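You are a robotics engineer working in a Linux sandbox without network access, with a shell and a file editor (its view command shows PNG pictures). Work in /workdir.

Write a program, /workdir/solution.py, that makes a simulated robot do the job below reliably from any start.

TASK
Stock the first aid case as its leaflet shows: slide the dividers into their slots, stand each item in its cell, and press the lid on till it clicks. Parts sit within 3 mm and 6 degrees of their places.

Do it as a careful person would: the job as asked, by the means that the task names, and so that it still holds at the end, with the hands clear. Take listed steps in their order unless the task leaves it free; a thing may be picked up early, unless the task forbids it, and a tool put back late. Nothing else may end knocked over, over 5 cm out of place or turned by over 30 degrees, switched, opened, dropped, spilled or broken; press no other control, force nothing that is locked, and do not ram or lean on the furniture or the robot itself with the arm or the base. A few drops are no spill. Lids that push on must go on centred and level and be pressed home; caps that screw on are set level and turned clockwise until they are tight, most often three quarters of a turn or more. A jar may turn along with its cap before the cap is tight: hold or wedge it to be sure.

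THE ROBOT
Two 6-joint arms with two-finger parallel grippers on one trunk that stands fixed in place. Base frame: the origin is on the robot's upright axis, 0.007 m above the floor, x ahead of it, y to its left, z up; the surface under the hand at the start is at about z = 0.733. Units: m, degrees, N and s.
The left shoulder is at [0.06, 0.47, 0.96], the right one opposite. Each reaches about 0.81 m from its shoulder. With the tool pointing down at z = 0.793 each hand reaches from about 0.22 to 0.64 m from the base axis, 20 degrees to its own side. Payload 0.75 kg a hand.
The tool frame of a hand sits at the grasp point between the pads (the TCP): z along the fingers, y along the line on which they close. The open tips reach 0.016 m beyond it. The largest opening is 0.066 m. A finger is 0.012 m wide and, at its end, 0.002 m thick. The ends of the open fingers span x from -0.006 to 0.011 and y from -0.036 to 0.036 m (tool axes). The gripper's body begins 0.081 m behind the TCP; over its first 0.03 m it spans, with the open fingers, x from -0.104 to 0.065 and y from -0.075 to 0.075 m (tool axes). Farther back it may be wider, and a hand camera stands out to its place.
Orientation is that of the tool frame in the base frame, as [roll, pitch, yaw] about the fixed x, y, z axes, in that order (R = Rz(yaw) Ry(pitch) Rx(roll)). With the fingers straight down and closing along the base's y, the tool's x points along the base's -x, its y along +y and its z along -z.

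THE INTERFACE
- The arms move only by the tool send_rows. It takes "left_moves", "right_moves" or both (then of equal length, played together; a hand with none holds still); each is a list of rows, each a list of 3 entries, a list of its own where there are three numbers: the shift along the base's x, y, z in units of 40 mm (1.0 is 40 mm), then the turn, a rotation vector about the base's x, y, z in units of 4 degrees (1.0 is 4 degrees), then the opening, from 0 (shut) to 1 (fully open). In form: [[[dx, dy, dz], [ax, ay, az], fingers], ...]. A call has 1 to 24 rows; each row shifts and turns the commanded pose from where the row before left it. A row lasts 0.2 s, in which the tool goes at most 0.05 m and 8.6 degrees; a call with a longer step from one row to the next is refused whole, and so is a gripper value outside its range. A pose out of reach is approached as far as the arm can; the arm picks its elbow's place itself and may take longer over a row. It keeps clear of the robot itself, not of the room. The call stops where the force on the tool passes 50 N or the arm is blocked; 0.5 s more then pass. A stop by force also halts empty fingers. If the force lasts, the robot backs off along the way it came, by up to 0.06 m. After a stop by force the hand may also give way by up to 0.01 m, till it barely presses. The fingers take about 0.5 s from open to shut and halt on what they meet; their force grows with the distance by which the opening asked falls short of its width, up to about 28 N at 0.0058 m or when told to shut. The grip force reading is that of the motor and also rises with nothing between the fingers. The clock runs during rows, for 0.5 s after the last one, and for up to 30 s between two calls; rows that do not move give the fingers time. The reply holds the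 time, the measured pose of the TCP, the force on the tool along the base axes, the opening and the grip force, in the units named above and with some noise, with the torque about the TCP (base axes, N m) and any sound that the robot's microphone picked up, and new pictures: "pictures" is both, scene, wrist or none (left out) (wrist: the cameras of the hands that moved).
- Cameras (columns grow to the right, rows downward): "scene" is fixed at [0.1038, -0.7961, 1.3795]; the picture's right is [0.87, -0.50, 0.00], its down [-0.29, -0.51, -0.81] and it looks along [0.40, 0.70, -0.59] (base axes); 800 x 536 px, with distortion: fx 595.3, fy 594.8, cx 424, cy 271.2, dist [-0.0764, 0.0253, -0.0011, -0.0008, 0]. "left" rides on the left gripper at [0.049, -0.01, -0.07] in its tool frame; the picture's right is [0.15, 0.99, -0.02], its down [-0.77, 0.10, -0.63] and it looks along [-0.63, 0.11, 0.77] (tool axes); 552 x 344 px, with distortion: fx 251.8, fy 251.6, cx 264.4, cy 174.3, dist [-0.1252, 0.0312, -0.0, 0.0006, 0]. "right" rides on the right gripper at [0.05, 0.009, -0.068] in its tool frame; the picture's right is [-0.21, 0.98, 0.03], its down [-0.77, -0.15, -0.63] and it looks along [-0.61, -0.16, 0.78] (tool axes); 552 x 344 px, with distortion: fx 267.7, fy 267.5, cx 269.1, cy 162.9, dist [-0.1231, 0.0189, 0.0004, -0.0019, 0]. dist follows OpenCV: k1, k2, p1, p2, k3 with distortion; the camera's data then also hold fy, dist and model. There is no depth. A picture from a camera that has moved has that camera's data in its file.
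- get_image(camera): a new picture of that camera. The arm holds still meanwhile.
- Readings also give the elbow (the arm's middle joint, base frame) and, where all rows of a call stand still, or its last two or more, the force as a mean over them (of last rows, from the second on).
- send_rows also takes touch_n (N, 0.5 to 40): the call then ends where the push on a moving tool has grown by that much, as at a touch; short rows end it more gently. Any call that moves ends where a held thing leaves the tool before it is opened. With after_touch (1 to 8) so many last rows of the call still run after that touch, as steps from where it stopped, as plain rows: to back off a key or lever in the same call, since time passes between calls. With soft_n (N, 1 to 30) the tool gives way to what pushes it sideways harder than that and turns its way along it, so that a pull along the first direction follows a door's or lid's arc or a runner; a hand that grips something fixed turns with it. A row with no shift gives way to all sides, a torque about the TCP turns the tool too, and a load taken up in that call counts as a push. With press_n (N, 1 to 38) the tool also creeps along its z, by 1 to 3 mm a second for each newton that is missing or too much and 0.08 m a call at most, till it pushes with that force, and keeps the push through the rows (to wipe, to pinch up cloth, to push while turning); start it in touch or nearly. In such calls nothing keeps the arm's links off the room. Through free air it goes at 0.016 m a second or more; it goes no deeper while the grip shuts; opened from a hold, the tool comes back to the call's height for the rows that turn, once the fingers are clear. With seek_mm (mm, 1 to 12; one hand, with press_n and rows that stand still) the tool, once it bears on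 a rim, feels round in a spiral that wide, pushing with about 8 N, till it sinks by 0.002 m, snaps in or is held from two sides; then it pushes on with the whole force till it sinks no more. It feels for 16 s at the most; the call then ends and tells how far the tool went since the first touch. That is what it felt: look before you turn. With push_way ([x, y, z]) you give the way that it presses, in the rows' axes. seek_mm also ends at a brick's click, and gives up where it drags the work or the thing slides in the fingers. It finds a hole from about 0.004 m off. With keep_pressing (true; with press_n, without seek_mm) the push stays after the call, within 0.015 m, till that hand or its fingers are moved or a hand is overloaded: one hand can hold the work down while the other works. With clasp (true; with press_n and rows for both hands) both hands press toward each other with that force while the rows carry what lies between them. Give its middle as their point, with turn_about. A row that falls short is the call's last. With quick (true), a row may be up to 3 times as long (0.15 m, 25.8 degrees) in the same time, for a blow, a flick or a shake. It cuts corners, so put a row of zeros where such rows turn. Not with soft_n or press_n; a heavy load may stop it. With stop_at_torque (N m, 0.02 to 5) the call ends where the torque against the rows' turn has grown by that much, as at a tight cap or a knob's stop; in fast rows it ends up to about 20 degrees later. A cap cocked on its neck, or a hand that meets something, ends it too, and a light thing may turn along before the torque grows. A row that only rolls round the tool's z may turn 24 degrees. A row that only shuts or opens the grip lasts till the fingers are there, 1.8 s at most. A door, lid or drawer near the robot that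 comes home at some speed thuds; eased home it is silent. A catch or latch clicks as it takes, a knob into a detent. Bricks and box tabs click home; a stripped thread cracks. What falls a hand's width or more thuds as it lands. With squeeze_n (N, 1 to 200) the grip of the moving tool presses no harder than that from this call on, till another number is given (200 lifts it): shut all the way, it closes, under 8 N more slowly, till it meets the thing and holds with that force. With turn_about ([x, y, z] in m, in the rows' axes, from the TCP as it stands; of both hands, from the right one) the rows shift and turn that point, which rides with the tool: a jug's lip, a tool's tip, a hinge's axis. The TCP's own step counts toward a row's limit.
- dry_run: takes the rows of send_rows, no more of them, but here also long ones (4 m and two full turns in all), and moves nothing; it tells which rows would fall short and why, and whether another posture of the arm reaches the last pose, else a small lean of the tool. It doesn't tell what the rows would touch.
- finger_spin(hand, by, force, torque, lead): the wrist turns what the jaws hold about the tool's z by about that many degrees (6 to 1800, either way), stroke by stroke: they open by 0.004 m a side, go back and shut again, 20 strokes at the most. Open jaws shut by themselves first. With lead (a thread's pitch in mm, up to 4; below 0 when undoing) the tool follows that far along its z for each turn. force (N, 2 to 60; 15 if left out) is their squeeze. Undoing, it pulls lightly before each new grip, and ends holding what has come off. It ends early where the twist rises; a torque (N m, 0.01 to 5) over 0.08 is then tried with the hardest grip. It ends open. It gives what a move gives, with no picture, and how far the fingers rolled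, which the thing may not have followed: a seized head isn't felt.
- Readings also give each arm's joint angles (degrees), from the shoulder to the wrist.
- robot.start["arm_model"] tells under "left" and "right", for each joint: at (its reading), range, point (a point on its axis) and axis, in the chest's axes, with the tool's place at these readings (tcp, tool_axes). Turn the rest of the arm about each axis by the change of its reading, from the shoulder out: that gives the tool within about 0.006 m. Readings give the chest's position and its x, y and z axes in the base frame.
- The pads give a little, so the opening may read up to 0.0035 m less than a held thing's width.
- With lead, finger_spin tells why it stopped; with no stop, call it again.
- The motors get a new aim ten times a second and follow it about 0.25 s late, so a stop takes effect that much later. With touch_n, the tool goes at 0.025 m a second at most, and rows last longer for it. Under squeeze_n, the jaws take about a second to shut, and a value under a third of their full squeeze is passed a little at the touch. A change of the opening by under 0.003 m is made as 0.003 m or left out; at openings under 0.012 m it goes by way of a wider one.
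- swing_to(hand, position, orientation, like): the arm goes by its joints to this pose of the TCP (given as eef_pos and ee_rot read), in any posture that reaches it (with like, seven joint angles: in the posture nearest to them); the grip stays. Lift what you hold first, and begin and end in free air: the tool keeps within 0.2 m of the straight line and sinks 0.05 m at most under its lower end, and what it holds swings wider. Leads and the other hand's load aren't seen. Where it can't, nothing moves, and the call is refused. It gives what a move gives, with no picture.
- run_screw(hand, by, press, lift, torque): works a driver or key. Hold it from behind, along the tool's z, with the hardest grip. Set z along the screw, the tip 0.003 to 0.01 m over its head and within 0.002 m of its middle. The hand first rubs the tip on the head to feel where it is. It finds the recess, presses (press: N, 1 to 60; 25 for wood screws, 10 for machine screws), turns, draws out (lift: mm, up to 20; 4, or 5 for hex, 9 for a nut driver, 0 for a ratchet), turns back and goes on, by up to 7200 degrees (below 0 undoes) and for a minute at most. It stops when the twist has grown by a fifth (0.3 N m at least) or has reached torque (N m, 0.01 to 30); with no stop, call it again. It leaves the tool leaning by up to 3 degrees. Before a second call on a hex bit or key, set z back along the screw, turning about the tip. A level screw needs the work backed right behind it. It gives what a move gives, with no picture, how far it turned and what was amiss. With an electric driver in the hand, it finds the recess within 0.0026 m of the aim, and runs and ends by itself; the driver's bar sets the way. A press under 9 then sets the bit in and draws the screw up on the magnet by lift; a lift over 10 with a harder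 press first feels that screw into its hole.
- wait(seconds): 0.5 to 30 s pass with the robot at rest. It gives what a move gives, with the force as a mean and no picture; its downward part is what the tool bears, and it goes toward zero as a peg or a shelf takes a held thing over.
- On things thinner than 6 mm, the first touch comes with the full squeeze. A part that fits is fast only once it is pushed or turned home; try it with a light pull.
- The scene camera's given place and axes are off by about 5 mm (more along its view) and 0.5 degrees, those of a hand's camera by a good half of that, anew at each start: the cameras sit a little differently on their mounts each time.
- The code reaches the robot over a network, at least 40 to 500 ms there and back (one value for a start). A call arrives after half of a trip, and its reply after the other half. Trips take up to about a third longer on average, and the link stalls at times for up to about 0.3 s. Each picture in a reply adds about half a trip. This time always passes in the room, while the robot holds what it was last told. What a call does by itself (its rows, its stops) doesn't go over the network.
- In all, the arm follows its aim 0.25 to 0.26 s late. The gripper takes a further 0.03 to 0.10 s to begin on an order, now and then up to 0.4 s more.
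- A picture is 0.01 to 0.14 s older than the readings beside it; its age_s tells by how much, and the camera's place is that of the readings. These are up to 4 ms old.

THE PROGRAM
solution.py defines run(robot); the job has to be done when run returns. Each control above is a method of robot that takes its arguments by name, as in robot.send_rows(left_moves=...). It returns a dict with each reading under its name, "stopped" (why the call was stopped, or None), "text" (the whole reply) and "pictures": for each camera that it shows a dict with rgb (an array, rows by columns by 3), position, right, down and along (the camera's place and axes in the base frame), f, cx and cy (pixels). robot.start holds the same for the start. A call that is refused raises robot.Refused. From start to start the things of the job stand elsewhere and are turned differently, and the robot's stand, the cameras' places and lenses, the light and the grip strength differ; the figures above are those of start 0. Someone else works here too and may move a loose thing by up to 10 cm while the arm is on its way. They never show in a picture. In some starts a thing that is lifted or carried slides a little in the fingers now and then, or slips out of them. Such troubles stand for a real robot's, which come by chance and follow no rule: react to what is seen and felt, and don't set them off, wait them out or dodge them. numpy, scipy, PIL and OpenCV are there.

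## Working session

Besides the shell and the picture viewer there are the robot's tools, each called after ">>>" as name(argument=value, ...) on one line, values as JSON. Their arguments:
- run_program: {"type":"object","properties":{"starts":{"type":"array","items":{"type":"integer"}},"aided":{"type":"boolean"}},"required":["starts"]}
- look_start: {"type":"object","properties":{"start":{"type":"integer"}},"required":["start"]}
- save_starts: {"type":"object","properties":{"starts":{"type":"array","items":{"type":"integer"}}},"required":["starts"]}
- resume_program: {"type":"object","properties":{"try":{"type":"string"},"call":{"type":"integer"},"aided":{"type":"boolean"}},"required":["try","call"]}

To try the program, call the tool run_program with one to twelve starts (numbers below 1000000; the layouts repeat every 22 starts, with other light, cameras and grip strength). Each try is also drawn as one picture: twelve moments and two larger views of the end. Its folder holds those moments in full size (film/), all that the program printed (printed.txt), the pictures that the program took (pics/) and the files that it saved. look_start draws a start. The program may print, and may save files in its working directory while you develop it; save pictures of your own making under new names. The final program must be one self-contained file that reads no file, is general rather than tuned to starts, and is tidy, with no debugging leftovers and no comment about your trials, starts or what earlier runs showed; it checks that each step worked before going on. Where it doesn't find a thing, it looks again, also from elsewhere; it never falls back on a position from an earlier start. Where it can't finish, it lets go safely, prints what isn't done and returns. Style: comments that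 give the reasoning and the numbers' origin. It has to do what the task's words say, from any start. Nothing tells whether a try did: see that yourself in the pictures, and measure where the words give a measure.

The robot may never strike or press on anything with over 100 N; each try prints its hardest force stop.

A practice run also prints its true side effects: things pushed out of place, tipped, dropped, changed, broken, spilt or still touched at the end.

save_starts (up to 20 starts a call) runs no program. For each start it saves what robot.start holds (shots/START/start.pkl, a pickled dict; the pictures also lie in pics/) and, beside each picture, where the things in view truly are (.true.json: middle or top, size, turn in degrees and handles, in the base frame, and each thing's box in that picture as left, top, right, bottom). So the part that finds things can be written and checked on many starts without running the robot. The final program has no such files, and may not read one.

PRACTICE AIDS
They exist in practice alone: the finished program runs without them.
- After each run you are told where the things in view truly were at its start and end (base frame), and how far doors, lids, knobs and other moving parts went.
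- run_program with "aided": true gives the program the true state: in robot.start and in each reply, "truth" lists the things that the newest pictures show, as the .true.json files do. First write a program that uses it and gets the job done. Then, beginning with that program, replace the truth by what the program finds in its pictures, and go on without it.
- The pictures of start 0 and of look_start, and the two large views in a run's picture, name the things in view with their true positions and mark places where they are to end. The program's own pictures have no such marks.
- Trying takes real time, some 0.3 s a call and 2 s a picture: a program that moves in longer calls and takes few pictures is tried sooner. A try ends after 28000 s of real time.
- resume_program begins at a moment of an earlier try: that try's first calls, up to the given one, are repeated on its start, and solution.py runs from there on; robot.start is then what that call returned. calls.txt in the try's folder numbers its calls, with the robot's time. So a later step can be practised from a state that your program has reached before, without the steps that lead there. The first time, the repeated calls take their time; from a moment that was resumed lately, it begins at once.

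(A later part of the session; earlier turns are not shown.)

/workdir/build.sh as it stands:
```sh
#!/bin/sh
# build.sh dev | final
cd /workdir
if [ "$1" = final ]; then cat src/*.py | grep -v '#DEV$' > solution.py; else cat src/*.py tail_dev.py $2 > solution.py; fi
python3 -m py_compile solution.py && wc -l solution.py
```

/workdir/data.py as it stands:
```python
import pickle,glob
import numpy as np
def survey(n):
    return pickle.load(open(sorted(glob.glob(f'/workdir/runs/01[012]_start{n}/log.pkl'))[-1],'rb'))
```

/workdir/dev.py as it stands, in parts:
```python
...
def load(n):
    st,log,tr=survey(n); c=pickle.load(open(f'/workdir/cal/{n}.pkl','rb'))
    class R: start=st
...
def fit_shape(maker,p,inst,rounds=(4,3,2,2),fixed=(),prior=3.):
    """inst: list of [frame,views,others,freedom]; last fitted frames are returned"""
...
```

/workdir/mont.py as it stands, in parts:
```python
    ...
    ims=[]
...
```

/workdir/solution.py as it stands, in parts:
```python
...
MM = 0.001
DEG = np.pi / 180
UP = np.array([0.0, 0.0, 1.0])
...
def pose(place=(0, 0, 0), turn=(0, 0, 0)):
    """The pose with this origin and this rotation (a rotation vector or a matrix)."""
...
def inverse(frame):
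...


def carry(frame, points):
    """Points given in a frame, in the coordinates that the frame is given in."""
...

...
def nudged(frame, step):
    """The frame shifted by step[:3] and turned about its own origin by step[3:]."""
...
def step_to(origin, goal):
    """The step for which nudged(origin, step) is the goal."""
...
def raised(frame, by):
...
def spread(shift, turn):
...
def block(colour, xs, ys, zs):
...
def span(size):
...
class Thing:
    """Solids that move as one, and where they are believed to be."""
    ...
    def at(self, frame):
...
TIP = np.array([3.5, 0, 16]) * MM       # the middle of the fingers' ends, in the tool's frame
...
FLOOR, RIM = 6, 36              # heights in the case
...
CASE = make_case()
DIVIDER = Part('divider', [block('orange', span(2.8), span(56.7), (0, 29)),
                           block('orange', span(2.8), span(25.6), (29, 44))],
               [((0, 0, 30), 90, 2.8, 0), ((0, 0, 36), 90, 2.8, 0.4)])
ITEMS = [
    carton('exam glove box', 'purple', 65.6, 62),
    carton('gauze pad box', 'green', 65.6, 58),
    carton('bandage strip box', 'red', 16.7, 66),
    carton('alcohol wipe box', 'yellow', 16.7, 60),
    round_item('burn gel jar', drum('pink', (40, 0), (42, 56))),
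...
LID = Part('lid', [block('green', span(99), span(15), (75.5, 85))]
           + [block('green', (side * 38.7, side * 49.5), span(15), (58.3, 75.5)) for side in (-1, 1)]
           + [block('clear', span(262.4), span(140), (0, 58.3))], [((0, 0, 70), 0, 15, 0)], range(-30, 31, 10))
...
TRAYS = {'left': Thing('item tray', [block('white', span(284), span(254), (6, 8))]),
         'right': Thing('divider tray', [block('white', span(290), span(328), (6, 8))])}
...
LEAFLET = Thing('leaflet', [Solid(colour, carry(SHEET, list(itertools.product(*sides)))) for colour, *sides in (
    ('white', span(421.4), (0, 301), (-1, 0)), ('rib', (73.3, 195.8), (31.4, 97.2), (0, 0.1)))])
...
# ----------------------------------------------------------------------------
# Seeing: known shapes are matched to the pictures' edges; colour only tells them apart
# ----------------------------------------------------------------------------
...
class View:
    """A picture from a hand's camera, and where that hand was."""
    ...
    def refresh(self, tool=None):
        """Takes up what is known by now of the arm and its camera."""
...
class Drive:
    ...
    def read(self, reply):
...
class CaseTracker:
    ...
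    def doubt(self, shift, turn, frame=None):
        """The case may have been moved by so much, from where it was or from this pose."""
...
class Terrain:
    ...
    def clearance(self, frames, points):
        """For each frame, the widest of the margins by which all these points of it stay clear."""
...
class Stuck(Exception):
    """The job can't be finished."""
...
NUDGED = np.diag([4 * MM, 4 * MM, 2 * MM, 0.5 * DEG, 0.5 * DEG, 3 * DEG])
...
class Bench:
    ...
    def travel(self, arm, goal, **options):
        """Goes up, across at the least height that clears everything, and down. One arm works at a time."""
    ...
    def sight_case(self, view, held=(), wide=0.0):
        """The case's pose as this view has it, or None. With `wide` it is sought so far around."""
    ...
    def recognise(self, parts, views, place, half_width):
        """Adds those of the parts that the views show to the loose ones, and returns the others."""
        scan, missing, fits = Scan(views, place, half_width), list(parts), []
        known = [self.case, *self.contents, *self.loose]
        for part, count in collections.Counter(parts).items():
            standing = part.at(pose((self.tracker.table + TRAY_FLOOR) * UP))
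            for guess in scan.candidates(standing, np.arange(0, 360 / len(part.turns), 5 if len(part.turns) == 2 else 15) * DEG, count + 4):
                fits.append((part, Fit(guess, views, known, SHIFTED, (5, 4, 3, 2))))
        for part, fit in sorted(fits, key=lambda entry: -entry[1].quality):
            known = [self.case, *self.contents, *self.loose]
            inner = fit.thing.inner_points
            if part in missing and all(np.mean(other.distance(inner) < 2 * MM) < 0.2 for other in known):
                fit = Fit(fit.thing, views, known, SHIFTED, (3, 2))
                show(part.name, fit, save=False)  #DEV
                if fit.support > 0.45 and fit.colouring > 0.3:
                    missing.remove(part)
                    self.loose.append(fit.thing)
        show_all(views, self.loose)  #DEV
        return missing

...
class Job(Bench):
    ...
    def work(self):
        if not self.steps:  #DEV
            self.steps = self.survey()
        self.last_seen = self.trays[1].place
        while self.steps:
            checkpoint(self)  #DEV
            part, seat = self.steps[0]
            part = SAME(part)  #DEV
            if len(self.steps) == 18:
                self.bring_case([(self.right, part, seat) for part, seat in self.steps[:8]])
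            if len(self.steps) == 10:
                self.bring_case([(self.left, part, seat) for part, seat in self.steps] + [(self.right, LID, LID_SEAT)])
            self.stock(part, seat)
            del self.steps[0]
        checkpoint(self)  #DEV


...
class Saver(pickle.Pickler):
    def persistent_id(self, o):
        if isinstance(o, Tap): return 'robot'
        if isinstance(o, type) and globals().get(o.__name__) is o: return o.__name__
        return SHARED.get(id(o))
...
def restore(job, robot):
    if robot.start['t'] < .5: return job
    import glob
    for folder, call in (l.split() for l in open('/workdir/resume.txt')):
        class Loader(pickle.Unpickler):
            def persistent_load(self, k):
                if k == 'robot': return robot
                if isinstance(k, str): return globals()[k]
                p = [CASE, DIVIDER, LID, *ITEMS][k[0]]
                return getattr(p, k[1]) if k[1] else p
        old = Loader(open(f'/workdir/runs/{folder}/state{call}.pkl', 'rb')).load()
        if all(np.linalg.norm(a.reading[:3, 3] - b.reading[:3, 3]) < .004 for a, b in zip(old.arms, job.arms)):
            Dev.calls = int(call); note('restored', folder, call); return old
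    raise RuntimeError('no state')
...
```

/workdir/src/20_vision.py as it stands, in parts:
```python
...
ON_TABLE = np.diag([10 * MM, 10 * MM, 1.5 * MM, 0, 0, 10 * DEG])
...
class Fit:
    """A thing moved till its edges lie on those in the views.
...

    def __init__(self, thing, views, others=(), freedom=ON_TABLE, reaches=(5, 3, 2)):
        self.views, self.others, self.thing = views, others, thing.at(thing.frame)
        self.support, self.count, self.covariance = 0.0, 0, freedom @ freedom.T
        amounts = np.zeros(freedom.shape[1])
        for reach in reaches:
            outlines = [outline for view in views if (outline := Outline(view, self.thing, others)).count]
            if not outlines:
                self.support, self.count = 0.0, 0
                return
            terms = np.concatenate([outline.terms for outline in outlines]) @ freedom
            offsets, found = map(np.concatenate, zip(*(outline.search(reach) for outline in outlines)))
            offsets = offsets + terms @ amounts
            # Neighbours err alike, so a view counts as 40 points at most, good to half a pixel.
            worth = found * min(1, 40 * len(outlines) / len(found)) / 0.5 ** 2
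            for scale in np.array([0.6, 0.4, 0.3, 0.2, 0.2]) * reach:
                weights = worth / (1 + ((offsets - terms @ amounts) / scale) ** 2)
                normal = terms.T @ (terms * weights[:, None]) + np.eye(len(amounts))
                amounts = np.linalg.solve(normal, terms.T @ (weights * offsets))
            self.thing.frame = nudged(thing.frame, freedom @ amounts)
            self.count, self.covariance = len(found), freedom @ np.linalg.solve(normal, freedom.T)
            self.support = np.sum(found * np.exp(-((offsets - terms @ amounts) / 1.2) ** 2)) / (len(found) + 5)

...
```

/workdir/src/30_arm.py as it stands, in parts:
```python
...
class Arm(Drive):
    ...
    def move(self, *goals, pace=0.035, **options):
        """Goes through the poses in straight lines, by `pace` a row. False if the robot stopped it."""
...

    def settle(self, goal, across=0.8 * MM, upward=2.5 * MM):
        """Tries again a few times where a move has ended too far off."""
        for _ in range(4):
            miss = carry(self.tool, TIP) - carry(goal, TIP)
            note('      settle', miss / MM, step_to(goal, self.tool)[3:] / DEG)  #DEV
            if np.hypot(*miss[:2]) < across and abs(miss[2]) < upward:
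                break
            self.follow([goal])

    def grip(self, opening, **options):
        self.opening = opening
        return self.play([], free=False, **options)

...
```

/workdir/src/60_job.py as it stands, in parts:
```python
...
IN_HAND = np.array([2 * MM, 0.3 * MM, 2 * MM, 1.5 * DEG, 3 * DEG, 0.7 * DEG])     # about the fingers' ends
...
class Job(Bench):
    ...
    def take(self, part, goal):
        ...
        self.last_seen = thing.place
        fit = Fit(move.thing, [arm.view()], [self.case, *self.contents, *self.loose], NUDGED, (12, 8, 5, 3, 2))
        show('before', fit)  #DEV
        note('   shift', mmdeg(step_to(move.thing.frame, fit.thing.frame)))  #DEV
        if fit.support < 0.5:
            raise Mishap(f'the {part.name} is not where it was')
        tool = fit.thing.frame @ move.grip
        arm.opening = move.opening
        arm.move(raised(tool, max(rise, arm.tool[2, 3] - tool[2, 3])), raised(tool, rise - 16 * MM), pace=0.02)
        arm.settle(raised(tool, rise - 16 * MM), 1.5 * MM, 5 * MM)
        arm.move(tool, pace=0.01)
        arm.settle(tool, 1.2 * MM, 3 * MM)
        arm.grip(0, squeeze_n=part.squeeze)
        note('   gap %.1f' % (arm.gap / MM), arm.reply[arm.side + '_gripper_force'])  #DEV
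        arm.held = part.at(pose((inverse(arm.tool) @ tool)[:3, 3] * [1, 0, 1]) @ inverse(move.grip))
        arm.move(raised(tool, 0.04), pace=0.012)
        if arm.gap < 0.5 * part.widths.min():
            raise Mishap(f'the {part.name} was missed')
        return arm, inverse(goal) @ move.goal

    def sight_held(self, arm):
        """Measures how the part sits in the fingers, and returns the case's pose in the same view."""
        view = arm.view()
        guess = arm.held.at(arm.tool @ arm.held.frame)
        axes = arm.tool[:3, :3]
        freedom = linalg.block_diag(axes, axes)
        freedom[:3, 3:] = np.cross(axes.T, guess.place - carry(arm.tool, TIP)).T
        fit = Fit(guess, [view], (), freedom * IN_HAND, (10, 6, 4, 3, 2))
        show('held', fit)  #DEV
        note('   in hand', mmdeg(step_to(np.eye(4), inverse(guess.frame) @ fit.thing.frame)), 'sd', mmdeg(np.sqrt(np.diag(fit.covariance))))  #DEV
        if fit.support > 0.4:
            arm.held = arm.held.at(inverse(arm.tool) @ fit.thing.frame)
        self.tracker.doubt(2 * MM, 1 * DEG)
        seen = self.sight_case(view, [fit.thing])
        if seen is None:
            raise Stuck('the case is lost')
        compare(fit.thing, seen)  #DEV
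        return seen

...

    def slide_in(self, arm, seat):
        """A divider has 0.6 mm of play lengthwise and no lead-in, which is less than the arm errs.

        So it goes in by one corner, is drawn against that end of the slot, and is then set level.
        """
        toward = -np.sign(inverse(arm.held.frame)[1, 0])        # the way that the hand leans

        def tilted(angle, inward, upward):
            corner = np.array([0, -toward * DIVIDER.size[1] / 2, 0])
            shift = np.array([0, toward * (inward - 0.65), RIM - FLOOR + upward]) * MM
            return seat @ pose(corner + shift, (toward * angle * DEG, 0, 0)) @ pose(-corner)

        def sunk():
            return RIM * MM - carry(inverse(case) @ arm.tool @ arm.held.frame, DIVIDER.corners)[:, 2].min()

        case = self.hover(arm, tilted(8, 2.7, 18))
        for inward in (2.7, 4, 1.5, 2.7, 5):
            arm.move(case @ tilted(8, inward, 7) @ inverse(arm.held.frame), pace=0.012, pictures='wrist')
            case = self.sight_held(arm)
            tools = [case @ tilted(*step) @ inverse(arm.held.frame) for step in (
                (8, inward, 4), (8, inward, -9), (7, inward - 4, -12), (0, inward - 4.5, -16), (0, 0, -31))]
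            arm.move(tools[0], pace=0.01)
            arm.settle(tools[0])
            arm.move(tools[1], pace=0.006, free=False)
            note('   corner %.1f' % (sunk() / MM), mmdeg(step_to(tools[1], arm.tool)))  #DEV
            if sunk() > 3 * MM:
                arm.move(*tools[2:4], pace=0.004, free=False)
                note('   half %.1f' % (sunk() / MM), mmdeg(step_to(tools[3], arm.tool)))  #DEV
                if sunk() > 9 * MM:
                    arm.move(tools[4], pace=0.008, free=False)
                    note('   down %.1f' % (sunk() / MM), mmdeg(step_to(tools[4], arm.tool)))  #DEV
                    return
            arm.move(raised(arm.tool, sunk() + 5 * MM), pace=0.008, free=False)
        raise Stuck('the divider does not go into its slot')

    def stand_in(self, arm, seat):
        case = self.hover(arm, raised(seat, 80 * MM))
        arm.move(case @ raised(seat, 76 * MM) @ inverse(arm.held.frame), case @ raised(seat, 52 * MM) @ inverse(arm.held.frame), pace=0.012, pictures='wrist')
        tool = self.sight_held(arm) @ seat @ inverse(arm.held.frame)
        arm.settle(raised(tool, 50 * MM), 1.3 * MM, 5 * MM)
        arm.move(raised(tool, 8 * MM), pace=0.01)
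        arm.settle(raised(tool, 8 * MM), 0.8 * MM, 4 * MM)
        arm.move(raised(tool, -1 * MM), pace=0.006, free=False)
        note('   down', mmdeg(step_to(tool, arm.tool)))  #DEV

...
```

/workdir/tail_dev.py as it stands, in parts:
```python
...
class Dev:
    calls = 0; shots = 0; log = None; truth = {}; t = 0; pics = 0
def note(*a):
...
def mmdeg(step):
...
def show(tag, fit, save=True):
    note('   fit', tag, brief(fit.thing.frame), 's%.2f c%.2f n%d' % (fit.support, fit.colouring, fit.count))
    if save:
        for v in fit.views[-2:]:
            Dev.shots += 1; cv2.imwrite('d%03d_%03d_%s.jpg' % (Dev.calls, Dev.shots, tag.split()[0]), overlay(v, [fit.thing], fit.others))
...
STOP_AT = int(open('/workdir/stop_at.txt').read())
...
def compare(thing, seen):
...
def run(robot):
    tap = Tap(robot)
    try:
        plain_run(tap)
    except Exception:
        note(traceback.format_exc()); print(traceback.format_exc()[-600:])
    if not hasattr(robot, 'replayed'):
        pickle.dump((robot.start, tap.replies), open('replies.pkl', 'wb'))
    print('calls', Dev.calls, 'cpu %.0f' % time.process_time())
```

```bash
cd /workdir && ls runs/016_start0/*held* | head -8; python3 - <<'EOF'
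import cv2,glob,numpy as np
fs=sorted(glob.glob('runs/016_start0/*held*'))
fs=[fs[i] for i in (0,1,2,9,11)]+sorted(glob.glob('runs/016_start13/*held*'))[::4]
ims=[]
for f in fs:
    im=cv2.imread(f); x0=350 if 'start0' in f or f==fs[-1] else 330
    c=cv2.resize(im[0:290,x0:x0+110],None,fx=2.2,fy=2.2,interpolation=cv2.INTER_CUBIC); cv2.putText(c,f.split('/')[-1][:4],(2,630),0,.6,(0,255,255),2); ims.append(c)
cv2.imwrite('v/a.png',np.hstack(ims))
EOF
python3 mont.py v/b.png 2 .8 runs/016_start13/d073*
```

```text
runs/016_start0/d040_033_held.jpg
runs/016_start0/d041_035_held.jpg
runs/016_start0/d058_040_held.jpg
runs/016_start0/d059_042_held.jpg
runs/016_start0/d068_044_held.jpg
runs/016_start0/d077_046_held.jpg
runs/016_start0/d091_051_held.jpg
runs/016_start0/d092_053_held.jpg
```

View /workdir/v/a.png

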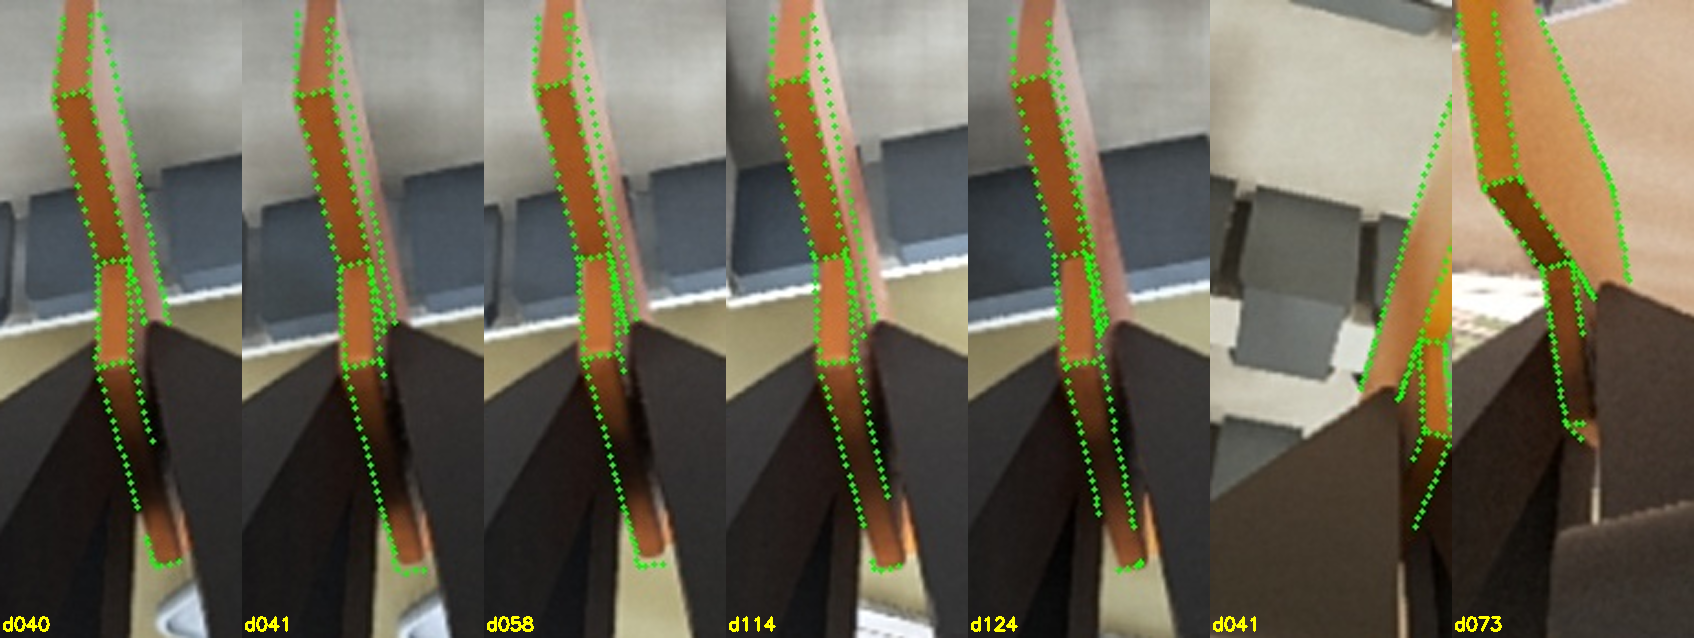

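View /workdir/v/b.png

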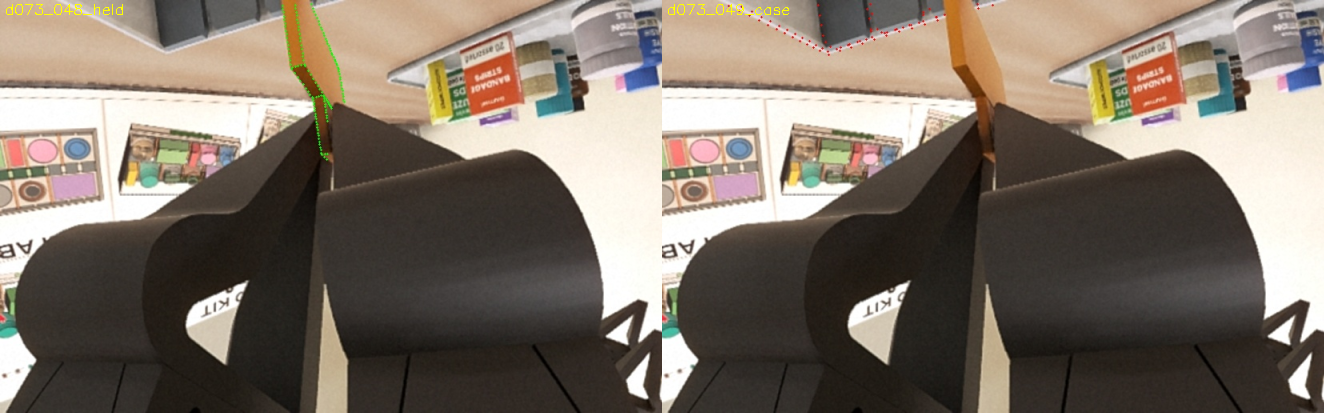

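```bash
cd /workdir && grep -e settle -e corner runs/016_start0/log.txt | cut -c1-60 | sed -n 1,48p | paste - - | column -t -s$'\t'
```

```text
bash: column: command not found
```

```bash
cd /workdir; grep -e settle -e corner runs/016_start0/log.txt | sed 's/\] \[.*//; s/  */ /g' | sed -n 1,60p | paste - - - 
```

```text
 36 settle [ 0. 0.6 -0.6	 37 settle [-0. -0.1 -0.6	 42 settle [-1. 0.1 -0.4
 43 settle [-1. 0.1 -0.4	 44 settle [-1. 0.2 -0.4	 45 settle [-1. 0.2 -0.4
 47 corner 10.5 [ 0. -2.2 -1.7 -0.2 0.4 -0.2]	 54 settle [ 0.8 -0.3 0.6	 55 settle [ 0.5 -0.7 0.2
 60 settle [-0.3 0.8 0.4	 61 settle [ 0.5 0.8 -1. 	 62 settle [-0.4 -1.7 -1.5
 63 settle [-1.1 -0.3 -0.6	 65 corner 6.7 [ 1. 1.3 2.5 0.5 -0.1 0.1]	 69 settle [ 1.2 0.3 -0.3
 70 settle [ 0.8 0.5 -0.4	 71 settle [ 0.8 0.5 -0.4	 72 settle [ 0.8 0.5 -0.4
 74 corner 7.7 [ 0.4 0. 1.3 -0.1 -0.2 0.2]	 78 settle [0.2 0.2 0.7	 79 corner 7.4 [ 1.3 -0.6 1.7 0.1 -0.3 -0.1]
 86 settle [ 1.5 -0.7 -0.5	 87 settle [0.6 0.5 0.1	 88 settle [ 0.3 -0.7 -0.9
 93 settle [-0.3 0.3 -0.4	 94 corner 6.2 [ 0.6 1.2 3.1 0.6 -0.2 -0.1]	 98 settle [0.9 0.1 0.3
 99 settle [0.9 0.1 0.3	100 settle [0.9 0.1 0.3	101 settle [0.9 0.1 0.3
103 corner 9.3 [ 0.6 -0.6 -0.2 -0. -0.4 0.1]	110 settle [-0.1 -0.3 -0.1	111 settle [ 0.5 -0.4 -0.5
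116 settle [0.8 0.8 1.5	117 settle [0.6 1.4 1.4	118 settle [0.6 1.4 1.4
119 settle [0.6 1.4 1.4	121 corner 7.8 [-0.9 0.5 1.3 0.4 0. 0.1]	125 settle [ 0.1 0.5 -0.3
126 corner 6.8 [ 0.4 -0.2 2.2 0.1 0.1 0.2]	130 settle [-1.1 -0.7 -2.9	131 settle [-0.6 -1.1 -1.2
132 settle [-0. -0.7 -0.8	133 corner 8.6 [ 0.6 -0.8 0.5 0.1 -0. 0.4]	137 settle [0.1 0. 1.8
138 corner 7.6 [ 0.1 -1.3 1.3 -0.1 0. 0.1]	142 settle [-0.3 -1.3 0.6	143 settle [1.3 0.1 1.2
144 settle [1.3 0.1 1.2	145 settle [1.3 0.1 1.2	147 corner 7.1 [ 0.2 -1. 2. 0.1 -0. -0.2]
```

```bash
cd /workdir && cat > replay.py <<'EOF'
"""replay.py FOLDER: reruns that try's own solution.py on its recorded replies, keeps every shown fit in fits.pkl"""
import sys, os, pickle, cv2, numpy as np
def replay(folder):
    os.chdir('/workdir/runs/' + folder)
    start, replies = pickle.load(open('replies.pkl', 'rb')); it = iter(replies)
    class R:
        replayed = True; Refused = RuntimeError
        def send_rows(self, **k):
            r = dict(next(it)[2]); r['pictures'] = {n: {**p, 'rgb': cv2.imdecode(p['rgb'], 1)} for n, p in r['pictures'].items()}; return r
    R.start = start
    g = {'__name__': 'sol'}; exec(compile(open('solution.py').read(), 'sol', 'exec'), g); out = []
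    def show(tag, fit, save=True):
        out.append(dict(call=g['Dev'].calls, tag=tag, name=fit.thing.name, frame=fit.thing.frame, support=fit.support, others=[(t.name, t.frame) for t in fit.others], truth=g['Dev'].truth,
            views=[dict(png=cv2.imencode('.png', v.raw)[1], side=v.arm.side, white=v.arm.white, mount=v.arm.mount, tool=v.tool, gap=v.gap, focal=v.focal, centre=v.centre, distortion=v.distortion) for v in fit.views] if save else []))
    g['show'] = show; g['note'] = g['show_all'] = lambda *a, **k: None; g['checkpoint'] = lambda j: None
    g['run'](R()); pickle.dump(out, open('fits.pkl', 'wb'))
for f in sys.argv[1:]: replay(f)
EOF
cat >> dev.py <<'EOF'
BYNAME = {t.name: t for t in [CASE, DIVIDER, LID, LEAFLET, *ITEMS, *TRAYS.values()]}
def fits(folder, *tags):
    """the fits that a try has shown, with their views rebuilt"""
    import types
    for f in pickle.load(open(f'/workdir/runs/{folder}/fits.pkl', 'rb')):
        if tags and f['tag'] not in tags: continue
        vs = []
        for d in f['views']:
            v = View.__new__(View); v.raw = cv2.imdecode(d['png'], 1); v.arm = types.SimpleNamespace(side=d['side'], white=d['white'], mount=d['mount'])
            v.gap, v.focal, v.centre, v.distortion = d['gap'], d['focal'], d['centre'], d['distortion']; v.refresh(d['tool']); vs.append(v)
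        yield types.SimpleNamespace(**{**f, 'views': vs, 'thing': BYNAME[f['name']].at(f['frame']), 'others': [BYNAME[n].at(F) for n, F in f['others']], 'folder': folder})
EOF
export OMP_NUM_THREADS=1 OPENBLAS_NUM_THREADS=1; (python3 replay.py 016_start0 2>&1 | tail -3) & python3 replay.py 016_start13 2>&1 | tail -3; wait
cat > t_div.py <<'EOF'
exec(open('dev.py').read())
def maker(t,L,h,w,H): return Thing('divider',[block('orange',span(t),span(L),(0,h)),block('orange',span(t),span(w),(h,H))])
for fo in ('016_start0','016_start13'):
    F=[f for f in fits(fo,'before','held','after') if f.support>.72]
    inst=[[f.frame,f.views,f.others,np.diag(spread(2*MM,1*DEG))] for f in F]
    fit_shape(maker,dict(t=2.8,L=56.7,h=29,w=25.6,H=44),inst,fixed=('L',))
EOF
python3 t_div.py 2>&1 | tail
```

```text
    start, replies = pickle.load(open('replies.pkl', 'rb')); it = iter(replies)
                                 ~~~~^^^^^^^^^^^^^^^^^^^^^
FileNotFoundError: [Errno 2] No such file or directory: 'replies.pkl'
    start, replies = pickle.load(open('replies.pkl', 'rb')); it = iter(replies)
                                 ~~~~^^^^^^^^^^^^^^^^^^^^^
FileNotFoundError: [Errno 2] No such file or directory: 'replies.pkl'
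Traceback (most recent call last):
  File "/workdir/t_div.py", line 4, in <module>
    F=[f for f in fits(fo,'before','held','after') if f.support>.72]
                  ~~~~^^^^^^^^^^^^^^^^^^^^^^^^^^^^
  File "<string>", line 56, in fits
FileNotFoundError: [Errno 2] No such file or directory: '/workdir/runs/016_start0/fits.pkl'
```

```bash
cd /workdir && cat > ed.py <<'EOF'
def sub(path, old, new):
    s = open(path).read(); assert s.count(old) == 1, (path, old[:50], s.count(old)); open(path, 'w').write(s.replace(old, new))
def between(path, a, b, new):
    s = open(path).read(); i = s.index(a); j = s.index(b, i + 1) if b else len(s); open(path, 'w').write(s[:i] + new + s[j:])
EOF
python3 - <<'EOF'
from ed import *
sub('tail_dev.py', """    if not hasattr(robot, 'replayed'):
        pickle.dump((robot.start, tap.replies), open('replies.pkl', 'wb'))
""", """    if type(robot).__name__ != 'Replay':
        pickle.dump((robot.start, tap.replies), open('replies.pkl', 'wb')); pickle.dump(Dev.fits, open('fits.pkl', 'wb'))
""")
sub('tail_dev.py', "t = 0; pics = 0", "t = 0; pics = 0; fits = []")
sub('tail_dev.py', """    if save:
        for v in fit.views[-2:]:""", """    for v in fit.views:
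        if not hasattr(v, 'png'): v.png = cv2.imencode('.png', v.raw)[1]
    Dev.fits.append(dict(call=Dev.calls, tag=tag, name=fit.thing.name, frame=fit.thing.frame, guess=fit.guess, support=fit.support, others=[(t.name, t.frame) for t in fit.others], truth=Dev.truth,
        views=[dict(png=v.png, side=v.arm.side, white=v.arm.white, mount=v.arm.mount, tool=v.tool, gap=v.gap, focal=v.focal, centre=v.centre, distortion=v.distortion) for v in fit.views]))
    if save:
        for v in fit.views[-2:]:""")
open('replay.py','w').write('''"""replay.py FOLDER [code]: reruns a try's own solution.py (plus extra code) on its recorded replies, in /tmp/replay"""
import sys, os, pickle, cv2
folder = '/workdir/runs/' + sys.argv[1]; extra = open(sys.argv[2]).read() if sys.argv[2:] else ''
start, replies = pickle.load(open(folder + '/replies.pkl', 'rb')); it = iter(replies)
class Replay:
    Refused = RuntimeError
    def send_rows(self, **k):
        r = dict(next(it)[2]); r['pictures'] = {n: {**p, 'rgb': cv2.imdecode(p['rgb'], 1)} for n, p in r['pictures'].items()}; return r
Replay.start = start
os.makedirs('/tmp/replay', exist_ok=True); os.chdir('/tmp/replay')
g = {'__name__': 'sol'}; exec(compile(open(folder + '/solution.py').read() + extra, 'sol', 'exec'), g); g['STOP_AT'] = -1
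g['run'](Replay())
''')
sub('src/20_vision.py', "freedom=ON_TABLE, reaches=(5, 3, 2)):", "freedom=ON_TABLE, reaches=(5, 3, 2), amounts=(0,) * 6):")
sub('src/20_vision.py', "thing.at(thing.frame)\n        self.support, self.count, self.cov", "thing.at(nudged(thing.frame, freedom @ amounts))\n        self.guess = thing.frame  #DEV\n        self.support, self.count, self.cov")
sub('src/20_vision.py', "        amounts = np.zeros(freedom.shape[1])\n", "")
between('src/30_arm.py', "    def settle(", "    def grip(", '''    def settle(self, goal, across=1.5 * MM, upward=4 * MM):
        """Goes to the pose, and where it ends too far off takes a new run-up, since friction holds the joints."""
        self.move(goal, pace=0.012)
        for _ in range(2):
            miss = carry(self.tool, TIP) - carry(goal, TIP)
            if np.hypot(*miss[:2]) < across and abs(miss[2]) < upward:
                break
            note('      settle', miss / MM, step_to(goal, self.tool)[3:] / DEG)  #DEV
            self.move(raised(goal, 8 * MM), goal, pace=0.008)

''')
between('src/60_job.py', "        arm.move(raised(tool, max(rise", "        arm.grip(0, squeeze_n=part", '''        arm.move(raised(tool, max(rise, arm.tool[2, 3] - tool[2, 3])), pace=0.02)
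        arm.settle(raised(tool, rise - 16 * MM))
        arm.settle(tool)
''')
between('src/60_job.py', "    def sight_held", "    def slide_in", '''    def sight_held(self, view):
        """Measures how the part sits in the fingers, and returns it."""
        arm = view.arm
        guess, axes = arm.held.at(view.tool @ arm.held.frame), view.tool[:3, :3]
        freedom = linalg.block_diag(axes, axes)
        freedom[:3, 3:] = np.cross(axes.T, guess.place - carry(view.tool, TIP)).T
        fits = [Fit(guess, [view], (), freedom * IN_HAND, (4, 3, 2), (x, 0, z, 0, 0, 0))
                for x, z in ((0, 0), (-0.5, -0.3), (0.5, 0.3), (-1, -0.6), (1, 0.6))]
        fit = max(fits, key=lambda fit: fit.support)
        show('held', fit)  #DEV
        note('   in hand', mmdeg(step_to(np.eye(4), inverse(guess.frame) @ fit.thing.frame)), [round(f.support * 100) for f in fits])  #DEV
        if fit.support > 0.5:
            arm.held = arm.held.at(inverse(view.tool) @ fit.thing.frame)
        return arm.held.at(view.tool @ arm.held.frame)

    def hover(self, arm, target, rise):
        """Brings the held part to this pose in the case, and returns the case's pose as seen from there.

        The camera looks ahead of a leaning hand, so the first look is taken from farther back.
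        """
        tool = raised(self.case.frame @ target @ inverse(arm.held.frame), rise)
        eye, ray = (tool @ arm.mount)[:3, 3], tool[:3, :3] @ [-0.3, 0, 1]
        rim = carry(self.case.frame, [target[0, 3], target[1, 3], RIM * MM])
        back = (rim - eye - ray * min(0.2, (eye - rim)[2] / max(-ray[2], 0.1))) * [1, 1, 0]
        terrain, skin = self.terrain(), arm.skin(arm.gap)
        peeks = [pose(back + up * MM * UP) @ tool for up in range(0, 100, 8)]
        self.travel(arm, next((peek for peek in peeks if terrain.clearance(peek, skin)[0] > 0.01), peeks[-1]), pictures='wrist')
        view = arm.view()
        self.tracker.doubt(2 * MM, 1 * DEG)
        case = self.sight_case(view, [self.sight_held(view)])
        if case is None:
            raise Stuck('the case is lost')
        tool = case @ target @ inverse(arm.held.frame)
        arm.move(raised(tool, arm.tool[2, 3] - tool[2, 3]), tool, pace=0.015, pictures='wrist')
        view = arm.view()
        part = self.sight_held(view)
        fit = Fit(CASE.at(case), [view], [*self.contents, part], NUDGED * [0.4, 0.4, 0.5, 0.4, 0.4, 0.15], (4, 3, 2))
        show('near', fit)  #DEV
        compare(part, fit.thing.frame)  #DEV
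        return fit.thing.frame if fit.support > 0.5 else case

''')
sub('src/60_job.py', """        case = self.hover(arm, tilted(8, 2.7, 18))
        for inward in (2.7, 4, 1.5, 2.7, 5):
            arm.move(case @ tilted(8, inward, 7) @ inverse(arm.held.frame), pace=0.012, pictures='wrist')
            case = self.sight_held(arm)
""", """        for inward in (2.7, 4, 1.5, 2.7, 5):
            case = self.hover(arm, tilted(8, inward, 9), 12 * MM)
""")
sub('src/60_job.py', "            arm.move(tools[0], pace=0.01)\n", "")
sub('src/60_job.py', "sunk() + 5 * MM", "sunk() + 15 * MM")
between('src/60_job.py', "        case = self.hover(arm, raised(seat, 80", "        note('   down', mmdeg(step_to(tool, arm", '''        tool = self.hover(arm, raised(seat, 78 * MM), 10 * MM) @ seat @ inverse(arm.held.frame)
        arm.settle(raised(tool, 50 * MM))
        arm.settle(raised(tool, 8 * MM), 1 * MM)
        arm.move(raised(tool, -1 * MM), pace=0.006, free=False)
''')
EOF
echo -1 > stop_at.txt; ./build.sh dev
```

```text
1588 solution.py
```

>>> run_program(starts=[0,13], aided=true)

```text
start 0: the program ran to its end; ended at 747 s after 311 calls; force stops 0; side effects: aid gauze is still touched; picture: runs/017_start0/film.png
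truly, at the start (base frame, m): first aid case middle [0.492, 0.014, 0.751], turned -85.0 degrees; case divider middle [0.328, -0.207, 0.759], turned -82.0 degrees; case divider middle [0.338, -0.269, 0.759], turned 93.0 degrees; case divider middle [0.34, -0.345, 0.759], turned 95.0 degrees; case divider middle [0.345, -0.409, 0.759], turned -87.0 degrees; case divider middle [0.397, -0.212, 0.759], turned 95.0 degrees; case divider middle [0.409, -0.285, 0.759], turned 99.0 degrees; case divider middle [0.382, -0.327, 0.759], turned 91.0 degrees; case divider middle [0.413, -0.404, 0.759], turned 95.0 degrees; eye wash bottle middle [0.325, 0.208, 0.77], turned -135.0 degrees; burn gel jar middle [0.336, 0.39, 0.764], turned 94.0 degrees; bandage strip box middle [0.482, 0.225, 0.769], turned -83.0 degrees; gauze pad box middle [0.456, 0.418, 0.765], turned -165.0 degrees; elastic bandage middle [0.407, 0.246, 0.764]; exam glove box middle [0.476, 0.319, 0.767], turned 62.0 degrees; iodine bottle middle [0.388, 0.347, 0.771], turned -101.0 degrees
truly, at the end (base frame, m): first aid case middle [0.348, 0.023, 0.751], turned 30.0 degrees; case divider middle [0.344, -0.019, 0.761], turned 30.0 degrees; case divider middle [0.331, 0.053, 0.761], turned -150.0 degrees; case divider middle [0.431, 0.031, 0.761], turned -150.0 degrees; case divider middle [0.301, -0.045, 0.761], turned 30.0 degrees; case divider middle [0.417, 0.103, 0.761], turned -150.0 degrees; case divider middle [0.366, -0.006, 0.761], turned -150.0 degrees; case divider middle [0.374, 0.079, 0.761], turned -150.0 degrees; eye wash bottle middle [0.279, -0.055, 0.773], turned 146.0 degrees; burn gel jar middle [0.327, -0.033, 0.767], turned -3.0 degrees; bandage strip box middle [0.303, -0.127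, 0.741], turned -129.0 degrees; gauze pad box middle [0.291, 0.484, 1.034], turned -179.0 degrees; elastic bandage middle [0.407, 0.246, 0.764]; exam glove box middle [0.256, 0.011, 0.77], turned 30.0 degrees; iodine bottle middle [0.308, 0.042, 0.774], turned -90.0 degrees; cotton ball jar middle [0.349, 0.069, 0.767], turned 128.0 degrees
Not done: the case is lost.
calls 311 cpu 75

start 13: the program ran to its end; ended at 274 s after 82 calls; force stops 0; side effects: aid divider is still touched; picture: runs/017_start13/film.png
truly, at the start (base frame, m): first aid case middle [0.492, 0.231, 0.758], turned -68.0 degrees; case divider middle [0.379, -0.034, 0.765], turned 112.0 degrees; case divider middle [0.363, -0.071, 0.765], turned 103.0 degrees; case divider middle [0.372, -0.132, 0.765], turned 95.0 degrees; case divider middle [0.407, -0.194, 0.765], turned 79.0 degrees; case divider middle [0.425, -0.004, 0.765], turned 88.0 degrees; case divider middle [0.449, -0.093, 0.765], turned 101.0 degrees; case divider middle [0.464, -0.154, 0.765], turned 111.0 degrees; case divider middle [0.454, -0.228, 0.765], turned -90.0 degrees; eye wash bottle middle [0.279, 0.474, 0.777], turned -136.0 degrees; burn gel jar middle [0.262, 0.57, 0.771], turned -137.0 degrees; bandage strip box middle [0.403, 0.398, 0.776], turned 104.0 degrees; gauze pad box middle [0.437, 0.487, 0.772], turned 8.0 degrees; elastic bandage middle [0.371, 0.471, 0.771]; exam glove box middle [0.424, 0.604, 0.774], turned 95.0 degrees; iodine bottle middle [0.33, 0.578, 0.778], turned 101.0 degrees
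truly, at the end (base frame, m): first aid case middle [0.321, 0.152, 0.758], turned -25.0 degrees; case divider middle [0.291, 0.204, 0.767], turned 155.0 degrees; case divider middle [0.363, -0.072, 0.765], turned 103.0 degrees; case divider middle [0.372, -0.132, 0.765], turned 95.0 degrees; case divider middle [0.407, -0.194, 0.765], turned 79.0 degrees; case divider middle [0.336, 0.183, 0.767], turned -25.0 degrees; case divider middle [0.273, -0.477, 1.036], turned 90.0 degrees; case divider middle [0.464, -0.154, 0.765], turned 111.0 degrees; case divider middle [0.454, -0.229, 0.765], turned -90.0 degrees; eye wash bottle middle [0.279, 0.474, 0.777], turned -136.0 degrees; burn gel jar middle [0.262, 0.57, 0.771], turned -137.0 degrees; bandage strip box middle [0.403, 0.398, 0.776], turned 104.0 degrees; gauze pad box middle [0.437, 0.487, 0.772], turned 8.0 degrees; elastic bandage middle [0.371, 0.471, 0.771]; exam glove box middle [0.424, 0.604, 0.774], turned 95.0 degrees; iodine bottle middle [0.33, 0.578, 0.778], turned 101.0 degrees
Not done: the case is lost.
calls 82 cpu 55
```

```bash
cd /workdir && sed -n '/CHECKPOINT 18/,$p' runs/017_start0/log.txt | grep -e CHECKPOINT -e slide -e corner -e half -e down -e SEAT -e MISHAP -e TEXT -e now | sed 's/  */ /g' | grep -v CHECK | awk '{ if ($2=="corner"||$2=="half") printf "%s %s %s; ", $1,$2,$3; else print }' | cut -c1-150; sed -n '/CHECKPOINT 16/,$p' runs/017_start13/log.txt | cut -c1-170
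```

```text
 26 slide left (487.4 9.4 731.8 y-85.8 t0.0) (403.4 -14.6 731.8 y-37.8 t0.0) grip [-36.8 -0. 34.4] cost 1.2
 33 now (406.6 -12.8 732.3 y-43.0 t0.0)
44 corner 8.5; 45 half 15.4;  46 down 29.5 [-0.3 0.2 1.5 0.2 0.1 0.1]
 49 SEAT divider [-0.3 0.9 -2.1 -1.1 -0.7 0. ] s0.88
59 corner 9.3; 60 half 14.3;  61 down 27.5 [ 1.6 1.8 3.8 0.6 -0.4 0.2]
 64 SEAT divider [-0.6 0.2 -1.2 0. 0.3 0.3] s0.68
74 corner 9.0; 75 half 14.3;  76 down 30.5 [ 1. 0.4 0.8 0.4 -0.5 0.2]
 79 SEAT divider [-0.5 -0. -0.7 0.7 1.1 0.4] s0.81
89 corner 10.0; 90 half 14.6;  91 down 30.5 [ 0.4 -0.2 0.5 -0. -0.1 0.2]
 94 SEAT divider [-0.7 1.2 -1.8 0.7 0.9 0.9] s0.82
105 corner 9.4; 106 half 15.4; 107 down 29.1 [ 0.9 2. 2. 0.3 0. -0. ]
110 SEAT divider [-1.2 0.9 -1.3 0.3 0.7 -0.2] s0.88
120 corner 8.9; 121 half 14.6; 122 down 28.3 [ 1.4 1.6 2.8 0.2 -0. -0. ]
125 SEAT divider [-0.6 0.8 -2.4 -0.4 -0.2 -0.1] s0.87
135 corner 9.0; 136 half 15.7; 137 down 29.6 [-0.2 -0.4 1.5 -0.3 0.3 -0.1]
140 SEAT divider [-0.9 0.7 -1.5 -1.5 0.6 0.9] s0.87
150 corner 8.3; 151 half 14.7; 152 down 30.4 [ 0.2 0.5 0.7 0.1 -0.2 0. ]
155 SEAT divider [-0.5 1.1 -1.8 -1.2 -0.5 0.4] s0.87
155 slide left (406.6 -12.5 731.1 y-43.6 t0.0) (382.6 59.5 731.1 y34.4 t0.0) grip [-109. -0. 34.] cost 1.7
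163 now (393.5 49.4 731.9 y26.4 t0.0)
174 down [-0.3 -0.3 -0.3 -0.1 0. -0.1]
177 SEAT exam glove box [-0.1 -0.1 -0.1 0.3 0.2 -0.1] s0.88
188 down [-0.3 0.6 -1.6 0.3 0.1 -0.1]
191 SEAT iodine bottle [-2.1 3.4 3.2 0.2 -0.5 -0. ] s0.49
202 down [ 0.4 0.5 -0.2 0.2 -0. 0. ]
205 SEAT cotton ball jar [ 1.1 0.8 -1.8 0.5 1.1 -0.5] s0.80
218 down [26.9 20.3 8.7 -0.2 -1.9 3.5]
221 SEAT cold spray can [-3.4 -2.5 4.1 -0.6 4.6 -0.2] s0.24
240 down [-5.3 -4.3 -6.6 0.4 0.6 -0.6]
243 SEAT alcohol wipe box [-0.1 -0.4 -0.5 -2. -2.9 4.4] s0.37
262 down [-0.3 1.2 -1.7 0.2 0.2 -0. ]
265 SEAT eye wash bottle [ 2.3 2.7 0.1 -0.4 -1.1 -0.1] s0.73
278 down [-1. 1.9 -1.2 0.4 0. 0.1]
281 SEAT burn gel jar [ 0.7 4. 0.2 1.2 -1. -0.9] s0.79
298 down [ -8. -11.4 17.5 -2.1 -0.6 -1. ]
301 SEAT bandage strip box [-0.9 -0.4 -1.4 -1.9 1.3 -0.5] s0.23
 72 CHECKPOINT 16 cpu 54
 72 take divider right (452.5 -90.4 735.7 y-78.4 t0.0) cost 3.2 tip [ 0.  0. 30.] axis [  0.   64.3 -76.6]
 74    fit before (457.0 -90.7 739.3 y-78.3 t0.5) s0.86 c0.76 n149
 74    shift [ 4.5 -0.4  3.6 -0.4 -0.3  0.2]
 77       settle [-1.5 -0.4 -0.9] [-0.2  0.2  0.1]
 79    gap 2.2 32.8
 81    fit held (364.0 89.6 797.6 y-24.6 t9.6) s0.80 c0.97 n135
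 81    in hand [ 0.4 -2.7  1.3  1.4 -0.8 -0.2] [79, 75, 80, 53, 78]
 81    fit case (323.1 153.5 736.8 y-24.8 t0.4) s0.58 c0.98 n134
```

View /workdir/runs/017_start0/film.png

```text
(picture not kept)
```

```bash
cd /workdir && sed -n '/CHECKPOINT 7 /,/CHECKPOINT 5 /p;/CHECKPOINT 3 /,$p' runs/017_start0/log.txt | sed 's/  */ /g' | grep -v surprise | cut -c1-150; python3 mont.py v/a.png 3 .62 $(ls runs/017_start0/d2[0-4]*_{held,near,before}.jpg | sort | awk -F/d '$2>="206"' | head -12)
```

```text
205 CHECKPOINT 7 cpu 67
205 take cold spray can left (341.0 289.0 735.3 y-61.9 t0.0) cost 0.5 tip [ 0. 0. 37.] axis [ 0. 0. -100.]
206 fit before (345.9 285.6 730.1 y-62.3 t1.3) s0.62 c0.94 n148
206 shift [ 4.9 -3.4 -5.2 -0.5 -1.2 -0.4]
210 gap 39.0 10.9
212 fit held (437.8 123.3 828.2 y-3.9 t2.0) s0.44 c0.99 n244
212 in hand [ 1.1 -1.2 2.1 -1.7 -1.3 -0. ] [33, 44, 33, 40, 27]
212 fit case (370.6 39.2 731.6 y26.3 t0.2) s0.78 c0.95 n163
213 fit held (423.9 102.0 817.5 y-3.8 t2.2) s0.37 c0.98 n260
213 in hand [ 1.3 -1.1 1.8 -1.5 -1.3 -0.1] [31, 37, 33, 34, 23]
213 fit near (371.2 38.9 731.3 y26.4 t0.1) s0.71 c0.90 n195
213 truth case divider [49.9 34.1 28. ] tilt 0 yaw 0 mine [ 74.6 34.5 119.9] tilt 0.2 yaw -30.1
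215 settle [25.4 9.9 14.9] [-1.5 -2.2 2.8]
216 settle [26.1 15.3 10.7] [-0.7 -2.1 3. ]
218 down [26.9 20.3 8.7 -0.2 -1.9 3.5]
221 fit case (324.8 15.7 731.7 y26.3 t0.8) s0.66 c0.89 n295
221 fit after (374.0 77.3 742.0 y26.3 t4.7) s0.24 c0.00 n96
221 SEAT cold spray can [-3.4 -2.5 4.1 -0.6 4.6 -0.2] s0.24
221 truth case divider [49.5 35.4 28. ] tilt 2 yaw 0 mine [74.4 32.9 45.5] tilt 4.6 yaw -0.2
221 CHECKPOINT 6 cpu 68
221 take alcohol wipe box left (411.1 193.6 734.2 y-91.2 t0.0) cost 0.8 tip [ 0. 0. 37.] axis [ 0. 0. -100.]
222 fit before (411.8 194.2 735.4 y-91.6 t0.4) s0.90 c0.85 n149
222 shift [ 0.8 0.7 1.2 -0.4 0.2 -0.4]
224 settle [-3.5 -1.3 -2.2] [-0. 0.1 -0.6]
225 settle [-2.5 -0.5 -1.6] [ 0.4 -0.1 -0.2]
227 settle [-3.2 -1.6 -2.2] [ 0.1 -0. -0.2]
228 settle [-2.1 -1.8 -1.2] [-0.1 -0.1 -0.5]
230 gap 43.0 8.7
232 fit held (399.1 104.4 824.3 y26.1 t0.2) s0.86 c0.93 n289
232 in hand [ 0. 0.2 -0.8 0.3 0.2 -0.2] [86, 76, 86, 49, 45]
232 fit case (391.2 49.9 732.0 y26.4 t0.4) s0.77 c0.87 n160
233 fit held (472.0 129.7 819.0 y26.3 t0.3) s0.87 c0.92 n289
233 in hand [-0. -0.1 0. -0.1 0.1 -0.1] [87, 77, 87, 51, 32]
233 fit near (388.0 48.7 732.6 y26.7 t0.2) s0.50 c0.75 n165
233 truth case divider [100.9 35. 28. ] tilt 2 yaw 0 mine [111.2 34.7 116.7] tilt 0.2 yaw -0.4
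234 settle [13.1 -3.7 23.6] [-2.4 -2.8 0.8]
235 settle [18.2 9. 18.5] [-1. -2.2 1.8]
237 settle [37.7 27.5 19.6] [-1. -3.3 4.4]
238 settle [-1. 1.6 -6.7] [ 0.4 0.2 -0.4]
240 down [-5.3 -4.3 -6.6 0.4 0.6 -0.6]
243 fit case (342.9 20.7 733.0 y29.5 t0.5) s0.64 c0.73 n207
243 fit after (423.5 106.4 738.2 y34.0 t3.5) s0.37 c0.06 n98
243 SEAT alcohol wipe box [-0.1 -0.4 -0.5 -2. -2.9 4.4] s0.37
243 truth case divider [99.8 34.8 28. ] tilt 2 yaw 0 mine [110.8 35.7 35.5] tilt 3.5 yaw 4.4
243 CHECKPOINT 5 cpu 70
281 CHECKPOINT 3 cpu 72
281 take bandage strip box left (477.7 219.4 734.1 y-83.0 t0.0) cost 0.8 tip [ 0. 0. 37.] axis [ 0. 0. -100.]
282 fit before (479.3 218.1 733.4 y-83.0 t1.3) s0.87 c0.71 n174
282 shift [ 1.6 -1.2 -0.7 -1.3 -0.2 -0. ]
285 settle [-1.2 0.9 -0.7] [ 0. 0. -0.1]
287 gap 43.0 8.3
290 fit held (335.7 -14.0 825.9 y29.0 t1.1) s0.86 c0.80 n300
290 in hand [-1.7 0. 1.1 -0. 1.1 -0.3] [86, 59, 86, 45, 42]
290 fit case (299.9 -5.5 732.6 y29.6 t0.6) s0.74 c0.82 n110
291 fit held (305.3 -43.3 814.8 y29.2 t0.6) s0.86 c0.80 n300
291 in hand [ 0.3 0.1 0. 0.1 -0.2 0.2] [86, 78, 86, 55, 32]
291 fit near (300.9 -6.3 732.8 y29.4 t0.3) s0.58 c0.71 n142
291 truth bandage strip box [-65.3 -35.1 116. ] tilt 0 yaw 0 mine [-14.5 -34.1 115.2] tilt 0.4 yaw -0.2
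292 settle [ 0.1 -0.7 5.3] [ 0.1 0.1 -0.1]
293 settle [ 1. -0.9 5.3] [-0.1 0. 0.1]
295 settle [ -2.2 -13.7 40.7] [-3.4 -0.9 -0.3]
296 settle [-4.8 -5.5 10.9] [-0.9 -0.1 -0.7]
298 down [ -8. -11.4 17.5 -2.1 -0.6 -1. ]
301 fit case (344.2 18.3 732.6 y29.4 t0.2) s0.69 c0.75 n366
301 fit after (350.2 -19.4 737.1 y28.9 t2.5) s0.23 c0.24 n92
301 SEAT bandage strip box [-0.9 -0.4 -1.4 -1.9 1.3 -0.5] s0.23
301 truth case divider [-24.5 -34.4 28. ] tilt 0 yaw 0 mine [-12.6 -34.4 37.6] tilt 2.3 yaw -0.5
301 CHECKPOINT 2 cpu 74
301 take gauze pad box left (453.6 412.8 734.2 y14.5 t0.0) cost 0.7 tip [ 0. 0. 37.] axis [ 0. 0. -100.]
302 fit before (455.6 414.2 733.2 y13.8 t0.9) s0.86 c0.60 n225
302 shift [ 2. 1.4 -1. 0.4 -0.8 -0.8]
304 settle [-1.2 1. -1.8] [ 0.2 0.5 -0.1]
305 settle [-1.7 -0.8 -1.6] [-0. 0. 0.1]
308 gap 43.0 8.1
310 fit held (379.7 9.3 823.7 y29.4 t0.4) s0.83 c0.62 n299
310 in hand [-0.2 0. 0.6 -0.1 0.2 0.3] [83, 79, 67, 54, 60]
310 fit case (366.8 31.6 731.8 y28.9 t1.4) s0.70 c0.84 n46
```

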